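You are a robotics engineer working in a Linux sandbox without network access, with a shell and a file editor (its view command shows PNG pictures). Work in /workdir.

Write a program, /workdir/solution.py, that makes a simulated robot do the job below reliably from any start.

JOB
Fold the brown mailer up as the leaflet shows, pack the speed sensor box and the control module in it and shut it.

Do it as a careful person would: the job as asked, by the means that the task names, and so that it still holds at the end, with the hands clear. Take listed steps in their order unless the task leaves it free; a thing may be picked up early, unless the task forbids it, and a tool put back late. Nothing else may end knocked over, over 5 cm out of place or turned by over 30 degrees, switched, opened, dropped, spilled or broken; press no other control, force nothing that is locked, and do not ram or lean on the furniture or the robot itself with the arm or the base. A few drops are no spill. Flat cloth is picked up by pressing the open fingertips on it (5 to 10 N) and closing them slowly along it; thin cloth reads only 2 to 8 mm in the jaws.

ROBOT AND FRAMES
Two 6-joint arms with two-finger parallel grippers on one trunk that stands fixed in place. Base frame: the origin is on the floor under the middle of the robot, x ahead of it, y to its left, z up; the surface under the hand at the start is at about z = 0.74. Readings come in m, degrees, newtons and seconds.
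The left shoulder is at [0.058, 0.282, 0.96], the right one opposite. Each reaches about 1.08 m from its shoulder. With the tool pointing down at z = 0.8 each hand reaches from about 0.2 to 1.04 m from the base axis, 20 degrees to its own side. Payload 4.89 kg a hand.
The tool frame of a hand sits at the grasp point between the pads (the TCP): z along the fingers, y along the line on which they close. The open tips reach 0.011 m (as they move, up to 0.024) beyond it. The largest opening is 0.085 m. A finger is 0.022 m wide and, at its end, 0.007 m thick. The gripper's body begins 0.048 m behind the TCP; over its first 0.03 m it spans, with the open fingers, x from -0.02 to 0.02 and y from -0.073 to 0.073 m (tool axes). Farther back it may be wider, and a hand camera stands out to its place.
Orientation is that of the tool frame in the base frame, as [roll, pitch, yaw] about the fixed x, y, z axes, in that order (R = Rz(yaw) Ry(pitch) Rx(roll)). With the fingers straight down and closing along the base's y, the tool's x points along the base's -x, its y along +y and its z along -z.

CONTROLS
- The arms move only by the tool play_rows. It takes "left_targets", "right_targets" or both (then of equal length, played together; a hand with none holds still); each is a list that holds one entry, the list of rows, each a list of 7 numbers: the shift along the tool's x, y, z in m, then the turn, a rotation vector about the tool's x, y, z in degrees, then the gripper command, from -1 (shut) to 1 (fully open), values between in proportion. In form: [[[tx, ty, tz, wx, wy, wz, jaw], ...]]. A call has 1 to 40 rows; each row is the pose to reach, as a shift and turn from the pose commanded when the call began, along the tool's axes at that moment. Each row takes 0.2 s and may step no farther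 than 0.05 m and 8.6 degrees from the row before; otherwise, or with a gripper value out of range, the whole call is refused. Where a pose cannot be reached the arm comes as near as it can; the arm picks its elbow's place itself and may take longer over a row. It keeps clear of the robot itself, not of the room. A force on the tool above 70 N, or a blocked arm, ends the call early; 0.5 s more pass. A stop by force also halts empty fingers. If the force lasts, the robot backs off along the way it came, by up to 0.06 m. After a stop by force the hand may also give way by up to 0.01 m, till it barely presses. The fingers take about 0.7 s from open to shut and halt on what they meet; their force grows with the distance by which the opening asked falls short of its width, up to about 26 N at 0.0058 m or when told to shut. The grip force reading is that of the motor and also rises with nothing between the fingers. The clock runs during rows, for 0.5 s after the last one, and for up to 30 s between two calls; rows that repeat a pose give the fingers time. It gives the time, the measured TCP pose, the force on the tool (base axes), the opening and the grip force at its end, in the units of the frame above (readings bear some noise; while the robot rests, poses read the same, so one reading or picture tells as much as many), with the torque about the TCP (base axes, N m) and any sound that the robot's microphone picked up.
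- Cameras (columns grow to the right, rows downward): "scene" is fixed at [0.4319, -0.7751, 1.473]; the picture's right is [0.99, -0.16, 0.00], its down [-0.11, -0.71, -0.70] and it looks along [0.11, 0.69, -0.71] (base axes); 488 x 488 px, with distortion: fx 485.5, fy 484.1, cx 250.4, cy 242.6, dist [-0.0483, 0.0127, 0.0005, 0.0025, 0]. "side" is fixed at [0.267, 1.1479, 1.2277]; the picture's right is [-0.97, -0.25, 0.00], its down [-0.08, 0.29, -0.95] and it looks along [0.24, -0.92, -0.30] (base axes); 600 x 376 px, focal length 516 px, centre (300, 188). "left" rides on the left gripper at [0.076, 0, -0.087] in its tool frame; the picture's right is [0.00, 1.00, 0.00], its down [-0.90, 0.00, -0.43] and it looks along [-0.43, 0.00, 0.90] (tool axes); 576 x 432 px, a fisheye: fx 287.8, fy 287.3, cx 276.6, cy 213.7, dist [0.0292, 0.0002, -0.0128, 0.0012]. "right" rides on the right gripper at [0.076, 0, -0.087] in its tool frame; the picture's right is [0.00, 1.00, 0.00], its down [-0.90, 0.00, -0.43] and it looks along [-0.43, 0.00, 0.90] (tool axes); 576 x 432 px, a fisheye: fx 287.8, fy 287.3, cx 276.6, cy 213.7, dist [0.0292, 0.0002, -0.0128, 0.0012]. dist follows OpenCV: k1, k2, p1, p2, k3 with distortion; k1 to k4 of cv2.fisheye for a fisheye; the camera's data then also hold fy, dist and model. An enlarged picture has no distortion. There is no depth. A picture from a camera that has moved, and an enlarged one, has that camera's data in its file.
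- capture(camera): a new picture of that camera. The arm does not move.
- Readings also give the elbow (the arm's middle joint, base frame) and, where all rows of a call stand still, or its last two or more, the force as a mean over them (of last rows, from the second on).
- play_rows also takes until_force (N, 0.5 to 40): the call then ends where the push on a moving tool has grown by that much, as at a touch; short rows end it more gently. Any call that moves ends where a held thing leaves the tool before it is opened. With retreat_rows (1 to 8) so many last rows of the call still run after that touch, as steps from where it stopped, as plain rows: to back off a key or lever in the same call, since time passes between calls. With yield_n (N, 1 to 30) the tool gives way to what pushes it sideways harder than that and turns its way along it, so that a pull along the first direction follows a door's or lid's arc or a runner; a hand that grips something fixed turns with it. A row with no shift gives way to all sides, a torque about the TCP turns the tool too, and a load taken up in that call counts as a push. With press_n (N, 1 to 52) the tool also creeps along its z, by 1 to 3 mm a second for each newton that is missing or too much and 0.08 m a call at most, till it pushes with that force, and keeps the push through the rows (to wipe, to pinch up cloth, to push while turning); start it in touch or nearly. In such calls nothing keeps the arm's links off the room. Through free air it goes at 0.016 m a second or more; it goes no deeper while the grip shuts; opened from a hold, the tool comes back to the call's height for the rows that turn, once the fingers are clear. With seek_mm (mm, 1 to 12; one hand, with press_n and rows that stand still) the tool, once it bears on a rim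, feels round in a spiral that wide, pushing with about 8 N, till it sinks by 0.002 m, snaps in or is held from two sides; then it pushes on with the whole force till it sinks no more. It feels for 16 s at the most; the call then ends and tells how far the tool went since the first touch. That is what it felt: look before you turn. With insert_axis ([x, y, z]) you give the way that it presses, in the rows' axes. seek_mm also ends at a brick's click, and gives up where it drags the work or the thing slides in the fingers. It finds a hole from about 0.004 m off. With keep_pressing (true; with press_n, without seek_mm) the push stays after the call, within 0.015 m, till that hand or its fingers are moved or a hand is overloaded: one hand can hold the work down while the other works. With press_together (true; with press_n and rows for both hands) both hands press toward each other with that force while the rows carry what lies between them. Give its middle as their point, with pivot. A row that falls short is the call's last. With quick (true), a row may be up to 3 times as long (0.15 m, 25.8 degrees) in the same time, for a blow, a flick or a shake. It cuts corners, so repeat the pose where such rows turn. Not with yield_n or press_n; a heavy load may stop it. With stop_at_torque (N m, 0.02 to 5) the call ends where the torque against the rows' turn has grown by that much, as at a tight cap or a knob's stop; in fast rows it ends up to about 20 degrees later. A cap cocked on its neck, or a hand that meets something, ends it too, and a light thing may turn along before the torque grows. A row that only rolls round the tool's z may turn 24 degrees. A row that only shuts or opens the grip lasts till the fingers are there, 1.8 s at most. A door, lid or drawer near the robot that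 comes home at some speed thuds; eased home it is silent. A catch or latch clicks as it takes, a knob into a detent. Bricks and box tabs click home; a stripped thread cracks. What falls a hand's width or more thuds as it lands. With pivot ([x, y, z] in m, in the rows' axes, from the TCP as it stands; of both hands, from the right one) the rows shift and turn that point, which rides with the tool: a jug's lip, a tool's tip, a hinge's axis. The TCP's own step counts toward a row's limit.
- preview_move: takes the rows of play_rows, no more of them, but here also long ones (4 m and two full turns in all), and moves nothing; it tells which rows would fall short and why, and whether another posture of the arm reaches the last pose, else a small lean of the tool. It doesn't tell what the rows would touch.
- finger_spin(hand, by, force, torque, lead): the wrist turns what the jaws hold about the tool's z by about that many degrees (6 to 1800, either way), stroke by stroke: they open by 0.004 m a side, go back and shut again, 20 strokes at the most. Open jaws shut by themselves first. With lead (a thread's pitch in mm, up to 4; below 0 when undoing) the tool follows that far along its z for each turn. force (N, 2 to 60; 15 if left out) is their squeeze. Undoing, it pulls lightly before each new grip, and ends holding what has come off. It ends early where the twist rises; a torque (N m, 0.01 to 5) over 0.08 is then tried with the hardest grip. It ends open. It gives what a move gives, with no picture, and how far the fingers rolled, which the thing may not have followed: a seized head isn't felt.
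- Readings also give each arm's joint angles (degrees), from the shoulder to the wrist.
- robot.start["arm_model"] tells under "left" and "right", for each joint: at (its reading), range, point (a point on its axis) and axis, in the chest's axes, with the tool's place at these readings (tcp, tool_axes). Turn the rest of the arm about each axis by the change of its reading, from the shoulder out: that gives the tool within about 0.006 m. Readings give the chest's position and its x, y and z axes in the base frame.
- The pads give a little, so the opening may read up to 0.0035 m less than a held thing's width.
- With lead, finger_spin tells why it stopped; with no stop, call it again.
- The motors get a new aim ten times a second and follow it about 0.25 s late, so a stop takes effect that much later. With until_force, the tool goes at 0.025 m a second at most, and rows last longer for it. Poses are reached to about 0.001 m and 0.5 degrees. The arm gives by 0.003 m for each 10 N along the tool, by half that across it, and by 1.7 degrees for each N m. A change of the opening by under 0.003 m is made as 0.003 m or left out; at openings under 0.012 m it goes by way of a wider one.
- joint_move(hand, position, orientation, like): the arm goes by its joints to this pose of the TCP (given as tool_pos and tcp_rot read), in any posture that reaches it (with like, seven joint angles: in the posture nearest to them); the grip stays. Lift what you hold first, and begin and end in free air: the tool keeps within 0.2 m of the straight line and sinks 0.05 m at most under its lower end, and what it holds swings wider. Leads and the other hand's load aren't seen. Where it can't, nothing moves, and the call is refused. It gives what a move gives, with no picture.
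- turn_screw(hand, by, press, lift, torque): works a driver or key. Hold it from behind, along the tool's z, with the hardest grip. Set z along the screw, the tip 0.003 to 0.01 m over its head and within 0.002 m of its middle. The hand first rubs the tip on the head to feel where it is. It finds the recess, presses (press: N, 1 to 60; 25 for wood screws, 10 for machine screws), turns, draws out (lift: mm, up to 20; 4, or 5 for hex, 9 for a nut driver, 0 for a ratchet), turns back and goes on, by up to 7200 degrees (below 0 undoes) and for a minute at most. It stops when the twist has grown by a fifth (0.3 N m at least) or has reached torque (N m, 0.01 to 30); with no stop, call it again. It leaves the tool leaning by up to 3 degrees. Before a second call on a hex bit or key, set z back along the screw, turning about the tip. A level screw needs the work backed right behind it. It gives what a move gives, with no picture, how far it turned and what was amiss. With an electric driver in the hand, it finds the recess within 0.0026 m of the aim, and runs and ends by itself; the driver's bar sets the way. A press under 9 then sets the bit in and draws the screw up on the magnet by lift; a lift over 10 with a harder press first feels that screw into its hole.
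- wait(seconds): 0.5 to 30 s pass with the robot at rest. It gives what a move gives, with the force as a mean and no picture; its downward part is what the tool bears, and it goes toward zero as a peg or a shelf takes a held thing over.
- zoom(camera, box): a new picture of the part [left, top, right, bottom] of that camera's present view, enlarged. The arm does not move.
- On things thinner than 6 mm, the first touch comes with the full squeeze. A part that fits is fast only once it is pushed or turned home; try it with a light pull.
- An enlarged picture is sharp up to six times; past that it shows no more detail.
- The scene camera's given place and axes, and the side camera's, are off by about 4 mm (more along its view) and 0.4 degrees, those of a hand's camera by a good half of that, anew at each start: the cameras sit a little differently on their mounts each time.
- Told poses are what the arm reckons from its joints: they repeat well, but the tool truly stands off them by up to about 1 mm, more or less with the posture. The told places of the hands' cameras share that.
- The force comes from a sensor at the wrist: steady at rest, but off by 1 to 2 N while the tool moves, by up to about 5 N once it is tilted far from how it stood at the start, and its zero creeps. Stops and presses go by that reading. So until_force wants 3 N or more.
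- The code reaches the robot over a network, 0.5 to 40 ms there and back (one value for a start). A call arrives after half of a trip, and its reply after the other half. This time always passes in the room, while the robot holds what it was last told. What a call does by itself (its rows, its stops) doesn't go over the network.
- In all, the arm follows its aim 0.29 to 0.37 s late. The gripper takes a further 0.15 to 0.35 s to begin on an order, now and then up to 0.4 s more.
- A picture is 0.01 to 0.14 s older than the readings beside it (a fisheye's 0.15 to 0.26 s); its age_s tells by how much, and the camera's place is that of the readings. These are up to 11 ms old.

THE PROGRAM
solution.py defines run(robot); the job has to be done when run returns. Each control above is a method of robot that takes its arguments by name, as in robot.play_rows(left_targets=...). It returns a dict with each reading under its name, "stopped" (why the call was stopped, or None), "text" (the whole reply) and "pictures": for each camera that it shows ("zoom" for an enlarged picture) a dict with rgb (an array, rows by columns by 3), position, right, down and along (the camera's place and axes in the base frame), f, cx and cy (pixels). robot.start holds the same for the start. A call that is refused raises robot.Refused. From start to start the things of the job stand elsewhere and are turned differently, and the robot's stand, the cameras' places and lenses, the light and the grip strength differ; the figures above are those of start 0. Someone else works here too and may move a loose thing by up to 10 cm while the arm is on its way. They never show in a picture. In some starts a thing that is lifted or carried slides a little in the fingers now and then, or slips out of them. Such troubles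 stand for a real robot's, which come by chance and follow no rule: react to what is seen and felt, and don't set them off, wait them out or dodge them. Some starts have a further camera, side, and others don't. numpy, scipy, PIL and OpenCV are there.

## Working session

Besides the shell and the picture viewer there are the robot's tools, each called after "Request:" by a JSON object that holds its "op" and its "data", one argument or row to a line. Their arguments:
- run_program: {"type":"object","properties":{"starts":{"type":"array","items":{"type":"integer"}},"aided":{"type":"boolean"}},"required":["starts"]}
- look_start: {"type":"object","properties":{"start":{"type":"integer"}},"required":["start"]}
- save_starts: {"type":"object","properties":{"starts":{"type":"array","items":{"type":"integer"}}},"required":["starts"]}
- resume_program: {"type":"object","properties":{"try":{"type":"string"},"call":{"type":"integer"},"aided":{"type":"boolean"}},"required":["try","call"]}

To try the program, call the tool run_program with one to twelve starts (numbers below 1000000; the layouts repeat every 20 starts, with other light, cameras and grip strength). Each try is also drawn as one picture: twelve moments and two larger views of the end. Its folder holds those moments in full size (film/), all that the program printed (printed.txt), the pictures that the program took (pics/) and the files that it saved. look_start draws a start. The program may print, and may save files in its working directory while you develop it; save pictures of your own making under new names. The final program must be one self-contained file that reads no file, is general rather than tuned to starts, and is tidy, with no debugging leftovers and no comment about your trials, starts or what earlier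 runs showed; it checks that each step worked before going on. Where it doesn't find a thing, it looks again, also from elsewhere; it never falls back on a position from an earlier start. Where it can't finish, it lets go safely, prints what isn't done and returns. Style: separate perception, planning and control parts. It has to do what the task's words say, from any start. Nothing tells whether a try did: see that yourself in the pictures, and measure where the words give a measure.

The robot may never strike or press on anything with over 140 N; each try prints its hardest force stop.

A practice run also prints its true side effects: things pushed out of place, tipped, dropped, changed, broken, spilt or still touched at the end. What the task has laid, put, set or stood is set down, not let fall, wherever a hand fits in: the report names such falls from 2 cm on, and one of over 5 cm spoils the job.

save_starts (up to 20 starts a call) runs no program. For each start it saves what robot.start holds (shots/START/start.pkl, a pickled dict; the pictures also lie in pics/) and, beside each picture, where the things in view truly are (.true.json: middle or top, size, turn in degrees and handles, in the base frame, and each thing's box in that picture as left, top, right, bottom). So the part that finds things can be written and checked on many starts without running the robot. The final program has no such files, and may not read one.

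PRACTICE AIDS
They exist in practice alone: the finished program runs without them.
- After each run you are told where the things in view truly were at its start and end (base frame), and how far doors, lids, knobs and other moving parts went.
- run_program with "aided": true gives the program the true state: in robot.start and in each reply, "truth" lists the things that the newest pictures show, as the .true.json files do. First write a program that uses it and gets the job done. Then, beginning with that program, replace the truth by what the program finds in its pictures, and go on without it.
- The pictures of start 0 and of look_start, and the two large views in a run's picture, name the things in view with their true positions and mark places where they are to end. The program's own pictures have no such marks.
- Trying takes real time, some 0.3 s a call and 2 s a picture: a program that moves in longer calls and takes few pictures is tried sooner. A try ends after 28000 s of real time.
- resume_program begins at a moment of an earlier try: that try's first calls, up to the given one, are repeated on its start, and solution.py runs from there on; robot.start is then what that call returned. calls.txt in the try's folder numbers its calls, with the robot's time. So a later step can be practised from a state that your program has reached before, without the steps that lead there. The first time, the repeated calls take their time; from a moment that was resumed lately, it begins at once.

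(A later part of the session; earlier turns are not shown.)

View /workdir/v/a.png

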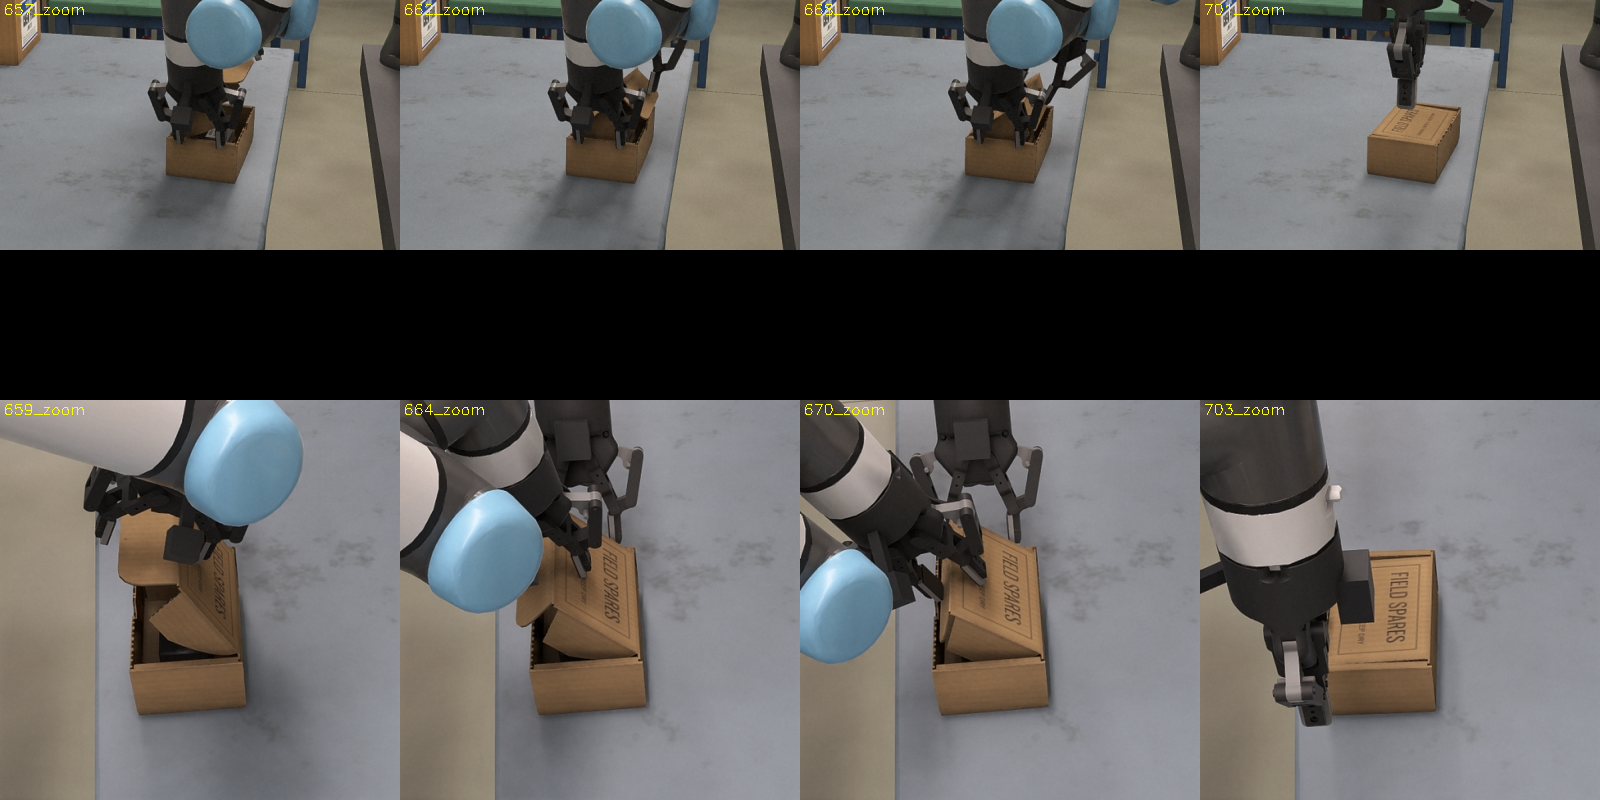

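```bash
cd /workdir; cat tr.py; cat dev/off.py | head -40; python - <<'E'
import cv2,numpy as np,glob
ims=[]
for i in range(20):
    f=sorted(glob.glob(f'shots/{i}/pics/*scene.png'))[0]; a=cv2.imread(f); a=cv2.resize(a,(320,int(320*a.shape[0]/a.shape[1])))
    b=np.zeros((250,320,3),np.uint8); h=min(250,a.shape[0]); o=(a.shape[0]-h)//2; b[:h]=a[o:o+h]; cv2.putText(b,str(i),(4,18),0,.6,(0,255,255),2); ims.append(b)
cv2.imwrite('v/a.png',np.vstack([np.hstack(ims[k:k+5]) for k in range(0,20,5)]))
E
```

```text
import json,glob
def truth(i):
    d={}
    for f in sorted(glob.glob(f'shots/{i}/pics/*.true.json')):
        for t in json.load(open(f))['things']:
            d[t['name'].replace('brown mailer ','')]=t
    return d
import sys; sys.path.insert(0,'/workdir/dev')
from lib import *
import json
def load(f):
    c=json.load(open(f.replace('.png','.json'))); c={k:(np.array(v) if isinstance(v,list) else v) for k,v in c.items()}; c['rgb']=cv2.imread(f)[...,::-1].copy(); return c
def ortho(c,org,eu,ev,ur,vr,res):
    u=np.arange(ur[0],ur[1],res); v=np.arange(vr[1],vr[0],-res)
    U,V=np.meshgrid(u,v); P=org+U[...,None]*eu+V[...,None]*ev
    px=project(c,P).astype(np.float32)
    return cv2.remap(c['rgb'],px[...,0],px[...,1],cv2.INTER_CUBIC)[...,::-1].copy()
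def grid(im,ur,vr,res,st=0.01):
    o=im.copy()
    for k in range(int(np.ceil(ur[0]/st)),int(ur[1]/st)+1):
        x=int(round((k*st-ur[0])/res)); cv2.line(o,(x,0),(x,im.shape[0]),(255,0,0) if k%5 else (0,0,255),1)
        if k%2==0: cv2.putText(im,str(int(round(k*st*1000))),(x-10,12),0,0.4,(0,255,255),1);cv2.putText(o,str(int(round(k*st*1000))),(x-10,12),0,0.4,(0,255,255),1)
    for k in range(int(np.ceil(vr[0]/st)),int(vr[1]/st)+1):
        y=int(round((vr[1]-k*st)/res)); cv2.line(o,(0,y),(im.shape[1],y),(255,0,0) if k%5 else (0,0,255),1)
        if k%2==0: cv2.putText(im,str(int(round(k*st*1000))),(0,y+4),0,0.4,(0,255,255),1);cv2.putText(o,str(int(round(k*st*1000))),(0,y+4),0,0.4,(0,255,255),1)
    return cv2.addWeighted(im,.8,o,.2,0)
```

View /workdir/v/a.png

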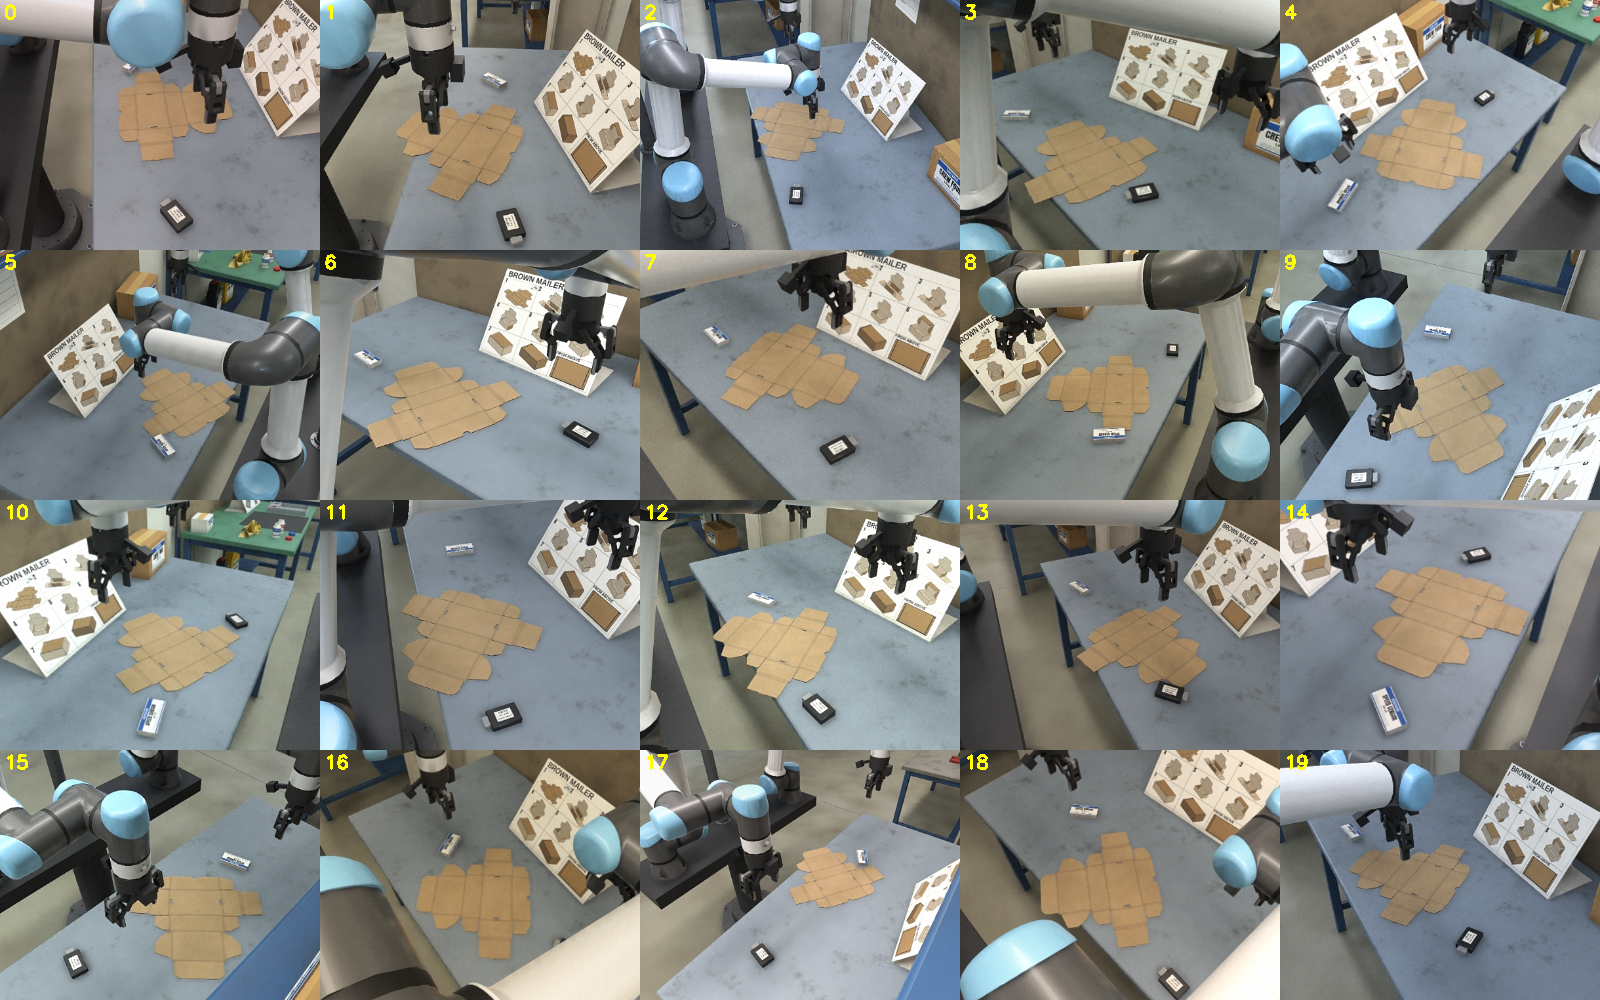

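```bash
cd /workdir && ls && cat b.sh && cat dev/lib.py
```

```text
__pycache__
b.sh
dev
mont.py
pics
runs
shots
solution.py
start0
tr.py
v
#!/bin/bash
cd /workdir; cat dev/lib.py $(for f in "$@"; do echo dev/$f.py; done) > solution.py; python3 -m py_compile solution.py
import numpy as np, cv2
from scipy.spatial.transform import Rotation as Rot
np.set_printoptions(precision=4,suppress=True,linewidth=160)
A=lambda *v: np.array(v,float)
def Rz(d): return Rot.from_euler('z',d,degrees=True).as_matrix()
def Ry(d): return Rot.from_euler('y',d,degrees=True).as_matrix()
def Rx(d): return Rot.from_euler('x',d,degrees=True).as_matrix()
def Rax(ax,d): return Rot.from_rotvec(np.array(ax,float)/np.linalg.norm(ax)*np.radians(d)).as_matrix()
DOWN=np.diag([-1.,1,-1])
def jaw_of(w): return float(np.clip(w/0.0425-1,-1,1))
class Abort(Exception): pass
class Rig:
    def __init__(s,robot):
        s.robot=robot; s.r=robot.start; s.cmd={}; s.T={}; s.n=0
        s.note(s.r)
        for h in('left','right'):
            p,R=s.pose(h); s.cmd[h]=[p,R,s.r[h+'_gripper_width'] if s.r[h+'_gripper_width']>0.004 else 0.]
    def note(s,r):
        for t in r.get('truth') or []: s.T[t['name'].replace('brown mailer ','')]=t
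    def pose(s,h):
        return np.array(s.r[h+'_tool_pos'],float),Rot.from_euler('xyz',s.r[h+'_tcp_rot'],degrees=True).as_matrix()
    def dens(s,h,way,step,turn):
        p,R,w=s.cmd[h]; out=[]
        for q in way:
            p2=p if q[0] is None else np.array(q[0],float); R2=R if len(q)<2 or q[1] is None else q[1]; w2=w if len(q)<3 or q[2] is None else q[2]
            rv=Rot.from_matrix(R.T@R2).as_rotvec()
            n=max(1,int(np.ceil(max(np.linalg.norm(p2-p)/step,np.degrees(np.linalg.norm(rv))/turn)-1e-6)))
            for k in range(1,n+1): out.append((p+(p2-p)*k/n,R@Rot.from_rotvec(rv*k/n).as_matrix(),w+(w2-w)*k/n))
            p,R,w=p2,R2,w2
        return out
    def go(s,left=None,right=None,step=0.04,turn=8,**kw):
        rows={h:s.dens(h,w,step,turn) for h,w in(('left',left),('right',right)) if w}
        n=max(map(len,rows.values()))
        for h in rows: rows[h]+= [rows[h][-1]]*(n-len(rows[h]))
        for i in range(0,n,40):
            a={}
            for h in rows:
                p,R,w=s.cmd[h]
                a[h+'_targets']=[[[*map(float,R.T@(q-p)),*map(float,Rot.from_matrix(R.T@Q).as_rotvec(degrees=True)),jaw_of(v)] for q,Q,v in rows[h][i:i+40]]]
            s.r=s.robot.play_rows(**a,**kw); s.note(s.r); s.n+=1
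            for h in rows:
                s.cmd[h]=list(rows[h][min(i+39,n-1)])
                if s.r['stopped'] or 'press_n' in kw: s.cmd[h][:2]=s.pose(h)
            for h in rows:
                e=np.linalg.norm(s.pose(h)[0]-s.cmd[h][0]); f=np.linalg.norm(s.r[h+'_wrist_force'])
                if e>.003+f/1800: print('SHORT',h,round(e*1000,1),round(f,1)); s.cmd[h][:2]=s.pose(h)
            extra=[l for l in s.r['text'].split('\n') if not l.startswith(('t: ','left','right','chest'))]
            if extra and not s.r['stopped']:
                print('NOTE',' '.join(extra)[:300])
                if 'out of reach' in extra[0]: raise Abort()
            odd=[l for l in s.r['text'].split('\n') if 'short' in l]
            if odd and not extra: print('ODD',odd)
            if s.r['stopped'] and 'held thing' in s.r['stopped']:
                return s.go(left=left and left[-1:],right=right and right[-1:],step=step,turn=turn,**kw)
            if s.r['stopped']:
                print('STOP',s.r['stopped'][:150])
                if 'until_force' not in kw: raise Abort()
                break
        return s.r
    def fly(s,left=None,right=None,z=1.0):
        ways={}
        for h,goal in(('left',left),('right',right)):
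            if goal is None: continue
            p,R,w=s.cmd[h]; a,b=triple(R,h),triple(goal[1],h); top=max(z,goal[0][2])
            p1=A(p[0],p[1],max(p[2],top)); p2=A(goal[0][0],goal[0][1],top)
            n=int(max(np.linalg.norm(p2-p1)/.04,np.linalg.norm(b-a)/7.5))+1
            ways[h]=[(p1,)]+[(p1+(p2-p1)*k/n,attitude(*(a+(b-a)*k/n)),goal[2]) for k in range(1,n+1)]+[goal]
        return s.go(**ways,step=.045,turn=8.4)
    def show(s,tag='',hands=('left','right')):
        o=f"[{s.n}] t={s.r['t']:.1f} {tag}"
        for h in hands:
            p,R=s.pose(h); o+=f" | {h[0]} p={p} e={np.round((p-s.cmd[h][0])*1000,1)} F={np.round(s.r[h+'_wrist_force'],1)} w={s.r[h+'_gripper_width']}"
        print(o)
    def cap(s,c):
        r=s.robot.capture(camera=c); s.note(r); s.n+=1; return r['pictures'][c]
    def zoom(s,c,box):
        r=s.robot.zoom(camera=c,box=[int(b) for b in box]); s.note(r); s.n+=1; return r['pictures']['zoom']
    def zoom_at(s,c,P,size):
        cam=s.robot.start['pictures'].get(c) or s.cap(c)
        if c in('left','right'):
            p,R=s.pose(c); cam=dict(cam); cam['position']=p+R@A(.076,0,-.087); cam['right']=R@A(0,1,0); cam['down']=R@A(-.903,0,-.43); cam['along']=R@A(-.43,0,.903)
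        u,v=project(cam,np.array(P)[None])[0]; d=np.linalg.norm(cam['position']-P); k=size/2/d*cam['f']
        H,W=cam['rgb'].shape[:2]
        return s.zoom(c,[max(0,u-k),max(0,v-k),min(W,u+k),min(H,v+k)])
    def ang(s):
        return {k.replace('left ','L').replace('right ','R').replace(' wall','').replace(' ',''):t['now'] for k,t in sorted(s.T.items()) if 'now' in t}
def project(c,P):
    d=np.asarray(P,float)-c['position']; x,y,z=d@c['right'],d@c['down'],d@c['along']
    m=c.get('model'); k=c.get('dist')
    if m=='fisheye':
        r=np.hypot(x,y)+1e-12; t=np.arctan2(r,z); td=t*(1+k[0]*t**2+k[1]*t**4+k[2]*t**6+k[3]*t**8); a,b=x/r*td,y/r*td
    else:
        a,b=x/z,y/z
        if m:
            r2=a*a+b*b; g=1+k[0]*r2+k[1]*r2**2+k[4]*r2**3
            a,b=a*g+2*k[2]*a*b+k[3]*(r2+2*a*a),b*g+k[2]*(r2+2*b*b)+2*k[3]*a*b
    return np.stack([c['f']*a+c['cx'],c.get('fy',c['f'])*b+c['cy']],-1)
def unit(v): v=np.array(v,float); return v/np.linalg.norm(v)
def orient(z,x):
    z=unit(z); x=np.array(x,float); x=unit(x-z*(x@z)); return np.column_stack([x,np.cross(z,x),z])
def ext(w): return 0.0102+np.sqrt(0.0571**2-(w/2-0.005)**2)-0.0431
def corners(R,w):
    return np.array([R@A(a*.011,b*(w/2+c),ext(w)) for a in(-1,1) for b in(-1,1) for c in(0,.007)])
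def tcp_for(tip,R,w=0.):
    """TCP such that the tip middle is over tip[:2] and the lowest corner at tip[2]"""
    p=np.array(tip,float)-R@A(0,0,ext(w)); p[2]=tip[2]-corners(R,w)[:,2].min(); return p
cs=lambda d:np.cos(np.radians(d)); sn=lambda d:np.sin(np.radians(d))
class Frame:
    def __init__(s,o,yaw): s.o=np.array(o,float); s.R=Rz(yaw); s.yaw=yaw
    def __call__(s,u,v,z): return s.o+s.R@A(u,v,z)
    def d(s,u,v,z): return s.R@A(u,v,z)
    def inv(s,p): return s.R.T@(np.array(p)-s.o)
def tframe(g):
    m=g.T['brown mailer']; return Frame([m['centre'][0],m['centre'][1],0.74],m['yaw'])

def triple(R,h):
    up=-R[:,2]; k=np.hypot(up[0],up[1]); lean=up[:2]/max(k,1e-9)*np.degrees(np.arctan2(k,up[2]))
    x=Rot.from_rotvec([lean[1],-lean[0],0],degrees=True).apply(R[:,0]); az=np.degrees(np.arctan2(x[1],x[0]))
    lo=-45 if h=='left' else 45
    return A(*lean,(az-lo)%360+lo)
```

```bash
cd /workdir && cat dev/geo.py dev/plan.py
```

```text
MM = 1e-3
CARD = 3.0
TIP_ROUND = 4.5


def mirrored(half):
    return half + [(-u, v) for u, v in reversed(half)]


def panel_table():
    """name: (parent, point on the crease, outward direction, outline), flat, in mm."""
    corner = [(52.5 + 20 * cs(a), 245 + 20 * sn(a)) for a in range(0, 91, 15)]
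    notch = [(11 * cs(a), -111 + 11 * sn(a)) for a in range(0, 90, 30)]
    table = {
        'base': (None, (0, 0), (0, 1), mirrored([(88, -51.5), (88, 51.5)])),
        'front': ('base', (0, -51.5), (0, -1), mirrored([(85, -51.5), (85, -111)] + notch)),
        'back': ('base', (0, 51.5), (0, 1), mirrored([(85, 51.5), (85, 111.3)])),
        'lid': ('back', (0, 111.3), (0, 1), mirrored([(77, 111.3), (77, 211.3)])),
        'tuck': ('lid', (0, 211.3), (0, 1), mirrored([(72.5, 211.3)] + corner)),
    }
    ear = [(85, 54.5), (128, 54.5), (132, 58), (132, 93), (107, 108), (85, 109.5)]
    wing = [(77, 115), (88, 117.5), (98, 124), (108, 133), (118, 144), (128, 157), (128, 187), (77, 205)]
    for tag, s in (('R', 1), ('L', -1)):
        def side(points, flip=1):
            return [(s * u, flip * v) for u, v in points]
        table.update({
            tag + 'outer': ('base', (s * 88, 0), (s, 0), side([(88, -52.7), (148.3, -52.7), (148.3, 52.7), (88, 52.7)])),
            tag + 'top': (tag + 'outer', (s * 148.3, 0), (s, 0), side([(148.3, -49), (155, -49), (155, 49), (148.3, 49)])),
            tag + 'inner': (tag + 'top', (s * 155, 0), (s, 0), side([(155, -49), (213, -45.7), (213, 45.7), (155, 49)])),
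            tag + 'frontear': ('front', (s * 85, -51.5), (s, 0), side(ear, -1)),
            tag + 'backear': ('back', (s * 85, 51.5), (s, 0), side(ear)),
            tag + 'wing': ('lid', (s * 77, 111.3), (s, 0), side(wing)),
        })
    return table


PANELS = panel_table()


def fold(angles):
    """For each panel, the turn and shift that take its flat points (mid-card) to where they are."""
    placed = {}
    for name, (parent, point, out, _) in PANELS.items():
        if parent is None:
            placed[name] = (np.eye(3), A(0, 0, CARD / 2))
            continue
        turn, shift = placed[parent]
        own = Rax((out[1], -out[0], 0), angles.get(name, 0.0))
        pivot = A(*point, 0)
        placed[name] = (turn @ own, shift + turn @ (pivot - own @ pivot))
    return placed


def crease(angles, name):
    """A panel's point on the crease, its outward direction and its inner face's normal."""
    turn, shift = fold(angles)[name]
    _, point, out, _ = PANELS[name]
    return shift + turn @ A(*point, 0), turn @ A(*out, 0), turn[:, 2]


def tip_reach(gap):
    """How far the fingertips lie beyond the TCP (mm) at this opening (mm)."""
    return np.sqrt(57.1 ** 2 - (gap / 2 - 5) ** 2) - 32.9


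def tip_points(gap, fingers=(-1, 1)):
    """Outline of the fingers' ends in the tool frame (mm)."""
    end, points = tip_reach(gap), []
    for f in fingers:
        for s in (-1, 1):
            for a in range(0, 91, 15):
                x, z = 11 - TIP_ROUND * (1 - cs(a)), end - TIP_ROUND * (1 - sn(a))
                points += [(s * x, f * (gap / 2 + t), z) for t in (0, 7)]
            points += [(s * 7, f * (gap / 2 + 11), end - 6), (s * 7, f * (gap / 2 + 12.5), end - 10)]
    return np.array(points)


def touch(R, gap, point, normal, fingers=(-1, 1)):
    """The TCP at which the fingertips press along normal on a face, at point."""
    tips = tip_points(gap, fingers) @ R.T
    lead = tips @ normal
    weight = np.exp(lead - lead.max())
    middle = weight @ tips / weight.sum()
    return np.asarray(point, float) - middle - normal * (lead.max() - middle @ normal)


UP = A(0, 0, 1)


def attitude(lean_u, lean_v, camera):
    """Tool axes of a hand that points down, its camera toward this azimuth, its body leaning by these degrees."""
    return Rot.from_rotvec([-lean_v, lean_u, 0], degrees=True).as_matrix() @ Rz(camera) @ np.diag([1., -1, -1])


def shifted(pose, du=0, dv=0, dz=0):
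    return pose[0] + A(du, dv, dz), pose[1], pose[2]


def mirror(pose, su=1, sv=1):
    flip = A(su, sv, 1)
    return pose[0] * flip, flip[:, None] * pose[1] * A(1, su * sv, 1), pose[2]


def steps(start, end, size):
    return np.linspace(start, end, int(abs(end - start) / size) + 2)


def pressing(u, v, R, gap=0, z=CARD):
    return touch(R, gap, A(u, v, z), -UP), R, gap


def hold_on_flap():
    return pressing(-144, -18, attitude(-45, 0, 0), 45)


def hold_on_base(u=-45, v=28):
    return pressing(u, v, attitude(-30, -14, -90))


def pry(name, length, along, camera, angle):
    """Shut, upright fingers whose end bears on the free edge of a flap that is raised to this angle."""
    point, out, normal = crease({name: angle}, name)
    flat = crease({}, name)[1]
    corner = point + along * np.abs(flat[[1, 0, 2]]) + length * out - normal * CARD / 2
    return corner + 7 * flat + UP * tip_reach(0), attitude(0, 0, camera), 0


def shove(angles, name, length, u, R, radius, lap):
    """Shut, leaning fingers that hold a wall at this angle: by its edge while it is low, then by its face."""
    point, out, normal = crease(angles, name)
    face = point + A(u, 0, 0) - normal * CARD / 2
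    if R[:, 2] @ normal < 0:
        lead = np.sign(R[:, 0] @ normal)
        return face + length * out - R @ A(11 * lead, 0, tip_reach(0) - lap), R, 0
    return touch(R, 0, face + radius * out, normal), R, 0


def lift_lid_path(last):
    """The right hand goes under the tuck flap from the side and raises lid and back wall by it."""
    path = []
    shaft = np.vstack([tip_points(0) - A(0, 0, d) for d in range(0, 28, 2)])
    for a in np.r_[steps(0, 10, 2), steps(13, last, 3)]:
        R = attitude(42, np.interp(a, [30, 100], [0, 20]), 180)
        angles = {'back': a, 'lid': min(a * 0.75, 10), 'tuck': 28}
        point, out, normal = crease(angles, 'tuck')
        radius = np.interp(a, [0, 2, 10, last], [40, 40, 8, 28])
        p = point + radius * out + A(np.interp(a, [0, 6], [66, 62]), 0, 0) - R @ A(0, 0, tip_reach(0))
        under = shaft @ R.T + p
        p = p - normal * (((under[under[:, 0] < 72.5] - point) @ normal).max() + CARD / 2)
        p[2] += max(0, 1 - (tip_points(0) @ R.T + p)[:, 2].min())
        path.append(((p, R, 0), angles))
    return path


def on_back(a):
    R = attitude(np.interp(a, [65, 120], [30, 5]), np.interp(a, [65, 120], [46, 25]), -90)
    point, out, normal = crease({'back': a}, 'back')
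    radius = np.interp(a, [88, 108, 125, 175], [120, 54, 54, 44])
    return touch(R, 0, point + radius * out - normal * CARD / 2 + A(-35, 0, 0), normal), R, 0


def on_front(a):
    R = attitude(0, -np.interp(a, [20, 60], [15, 25]), 90)
    length, radius = np.interp(a, [20, 45], [57.5, 59.5]), np.interp(a, [70, 110, 125, 175], [49, 54, 54, 44])
    return shove({'front': a}, 'front', length, 45, R, radius, 11)


def angle_at_tip(name, pose):
    """The angle of the wall that the fingertips bear on at this pose."""
    tips = tip_points(pose[2]) @ pose[1].T + pose[0]
    angles = np.arange(60, 185, 0.25)
    lead = [((tips - point) @ normal).max() + CARD / 2 for point, _, normal in (crease({name: a}, name) for a in angles)]
    return angles[np.abs(lead).argmin()]


def hold_for_lift():
    return pressing(0, -20, attitude(-25, -25, -135))


def hold_on_lid():
    return pressing(0, 135, attitude(-15, -25, -90))


def hold_on_outer():
    return pressing(105, -27, attitude(-38, 0, -90))


def hold_on_front(gap=0):
    R = attitude(-25, 0, 180)
    return A(-28, -51.5, 32) - R @ A(0, 0, tip_reach(0)), R, gap


def ear_path(back):
    """The right hand's sweep of a right ear."""
    name, wall = ('Rbackear', 'back') if back else ('Rfrontear', 'front')
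    keys = [-50, -15, 15, 45, 90, 130, 160]
    leans = [(50, 20, -60), (48, 20, -55), (45, 18, -30), (45, 0, -30), (35, -20, -65), (33, -25, -90), (30, -30, -90)]
    path = []
    for a in steps(-55, 165 if back else 160, 7):
        R = attitude(*[np.interp(a, keys, k) for k in np.transpose(leans)]) if back else attitude(6, np.interp(a, [100, 150], [-14, -6]), -90)
        point, out, normal = crease({wall: 90, name: a}, name)
        pose = touch(R, 0, point + 33 * out - normal * CARD / 2, normal), R, 0
        low = (tip_points(0) @ R.T + pose[0])[:, 2].min()
        path.append((shifted(pose, dz=(15 if back else 32) - low), a))
    return path


def between(keys, counts):
    keys = np.array(keys, float)
    return [keys[0]] + [a + (b - a) * k / n for a, b, n in zip(keys, keys[1:], counts) for k in range(1, n + 1)]


def side_path():
    """The inner finger raises the side and rolls the inner wall down over the ears; the outer finger backs the wall."""
    keys = [  # outer wall, wall top, inner wall, radius of the touch, lean along u and v, opening, slack of the outer finger
        (0, 0, 15, 44, 40, 0, 0, 0), (2, 6, 34, 44, 40, 0, 0, 0), (20, 8, 44, 42, 40, 0, 0, 0),
        (55, 8, 44, 42, 32, -5, 0, 0), (90, 9, 46, 42, 22, -9, 44, 0), (90, 12, 70, 36, 20, -12, 50, 6),
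        (90, 12, 100, 34, 20, -14, 44, 1), (90, 12, 135, 32, 10, -15, 30, 0), (90, 28, 133, 32, 0, -18, 18, 0)]
    path = []
    for outer, top, inner, radius, lean_u, lean_v, gap, slack in between(keys, (2, 4, 6, 6, 4, 5, 5, 4)):
        angles = {'Router': outer, 'Rtop': top, 'Rinner': inner}
        R = attitude(lean_u, lean_v, -90)
        point, out, normal = crease(angles, 'Rinner')
        face = point - normal * CARD / 2
        finger = 1 if R[0, 1] < 0 else -1
        if R[:, 2] @ normal < 0 and outer < 45:
            p = face + 60 * out - R @ A(0, finger * 12.5, tip_reach(0) - 16)
        else:
            for _ in range(6):
                p = touch(R, gap, face + radius * out, normal, (finger,))
                if inner >= 70:
                    gap += 89.5 + slack - (tip_points(gap, (-finger,)) @ R.T + p)[:, 0].min()
        p[2] += max(0, 2 - (tip_points(gap) @ R.T + p)[:, 2].min())
        path.append(((p, R, gap), angles))
    return path


def on_lid(a):
    R = attitude(30, 30, -90)
    point, out, normal = crease({'back': a}, 'back')
    return touch(R, 0, point + 130 * out - normal * CARD / 2 + A(50, 0, 0), normal), R, 0


def on_ridge(lean, gap, z):
    """The fingers straddle the double wall; leaning, the palm's edge comes down on its ridge at height z."""
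    R = attitude(0, -lean, -90)
    return A(84.6, -22, z) - R @ A(15, 0, -48), R, gap


BOX = {'front': 90, 'back': 90, **{s + n: 90 for s in 'LR' for n in ('outer', 'top', 'inner', 'frontear', 'backear')}}


def under_lid(a):
    """Shut fingers on the inner face of the lid, which stands at this angle."""
    R = attitude(40, np.interp(a, [-70, 10], [0, -36]), -90)
    point, out, normal = crease({**BOX, 'lid': a}, 'lid')
    return touch(R, 0, point + 68 * out + normal * CARD / 2 + A(50, 0, 0), -normal), R, 0


def across_lid(lid):
    """Tool axes that point in from the right within the lid's plane and close across it."""
    point, out, normal = crease({**BOX, 'lid': lid}, 'lid')
    along = -cs(38) * A(1, 0, 0) - sn(38) * out
    return np.column_stack([np.cross(normal, along), normal, along]), point, out, normal


def hold_on_lid_side(lid, gap=0, offset=0):
    R, point, out, normal = across_lid(lid)
    return point + 60 * out + A(54, 0, 0) + normal * offset - R[:, 2] * tip_reach(0), R, gap


def wing_path(lid):
    """The front finger sweeps the right wing round; the other one comes to lie behind the lid."""
    R, _, _, inward = across_lid(lid)
    path = []
    for a in steps(-20, 150, 8):
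        point, out, normal = crease({**BOX, 'lid': lid, 'Rwing': a}, 'Rwing')
        rise = crease({**BOX, 'lid': lid}, 'lid')[1]
        contact = point + 60 * rise + np.interp(a, [60, 150], [36, 30]) * out - normal * CARD / 2
        gap = 44
        for _ in range(5):
            p = touch(R, gap, contact, normal, (1,))
            if a > 95:
                gap += (p - point) @ inward - gap / 2 + CARD / 2 + np.interp(a, [95, 130], [5, 0])
        path.append(((p, R, gap), a))
    return path


def on_tuck(lid, a):
    point, out, normal = crease({**BOX, 'lid': lid, 'tuck': a}, 'tuck')
    R = attitude(30, np.interp(lid + a, [0, 90], [30, 0]), -90)
    return touch(R, 0, point + 38 * out - normal * CARD / 2 + A(30, 0, 0), normal), R, 0


def hold_on_side():
    R = attitude(-22, 0, 180)
    return A(-89.5, 0, 63.3) - R @ A(-1.5, 0, tip_reach(50)), R, 50


def shut_path():
    """The back finger brings the lid down; the front one presses the tuck flap in until it is behind the front wall."""
    keys = [  # lid, tuck flap, the back finger's distance from the flap, lean, opening
        (-58, 60, 8, 28, 80), (0, 60, 14, 25, 80), (30, 60, 20, 22, 80), (40, 62, 22, 14, 56), (46, 88, 27, -8, 0),
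        (53, 114, 31, -24, 0), (67, 107, 29, -22, 34), (73, 102, 26, -15, 45), (92, 90, 18, -5, 50)]
    path = []
    for k, (lid, tuck, back, lean, gap) in enumerate(between(keys, (7, 5, 3, 4, 4, 4, 2, 5))):
        angles = {**BOX, 'lid': lid, 'tuck': tuck}
        R = attitude(15, lean, 0)
        behind = 1 if R[1, 1] > 0 else -1
        point, out, normal = crease(angles, 'lid')
        corner, _, inward = crease(angles, 'tuck')
        for _ in range(12):
            p = touch(R, gap, point + (100 - back) * out - normal * CARD / 2 + A(20, 0, 0), normal, (behind,))
            if 15 < k <= 27:
                gap = np.clip(gap + ((tip_points(gap, (-behind,)) @ R.T + p - corner) @ inward).max() + CARD / 2, 0, 76)
        path.append(((p, R, gap), angles))
    return path


def over_item(middle, camera, width, top):
    """Upright fingers across an item's middle, reaching 9 mm below its top."""
    return A(*middle[:2], top - 9 + tip_reach(width)), attitude(0, 0, camera), width
```

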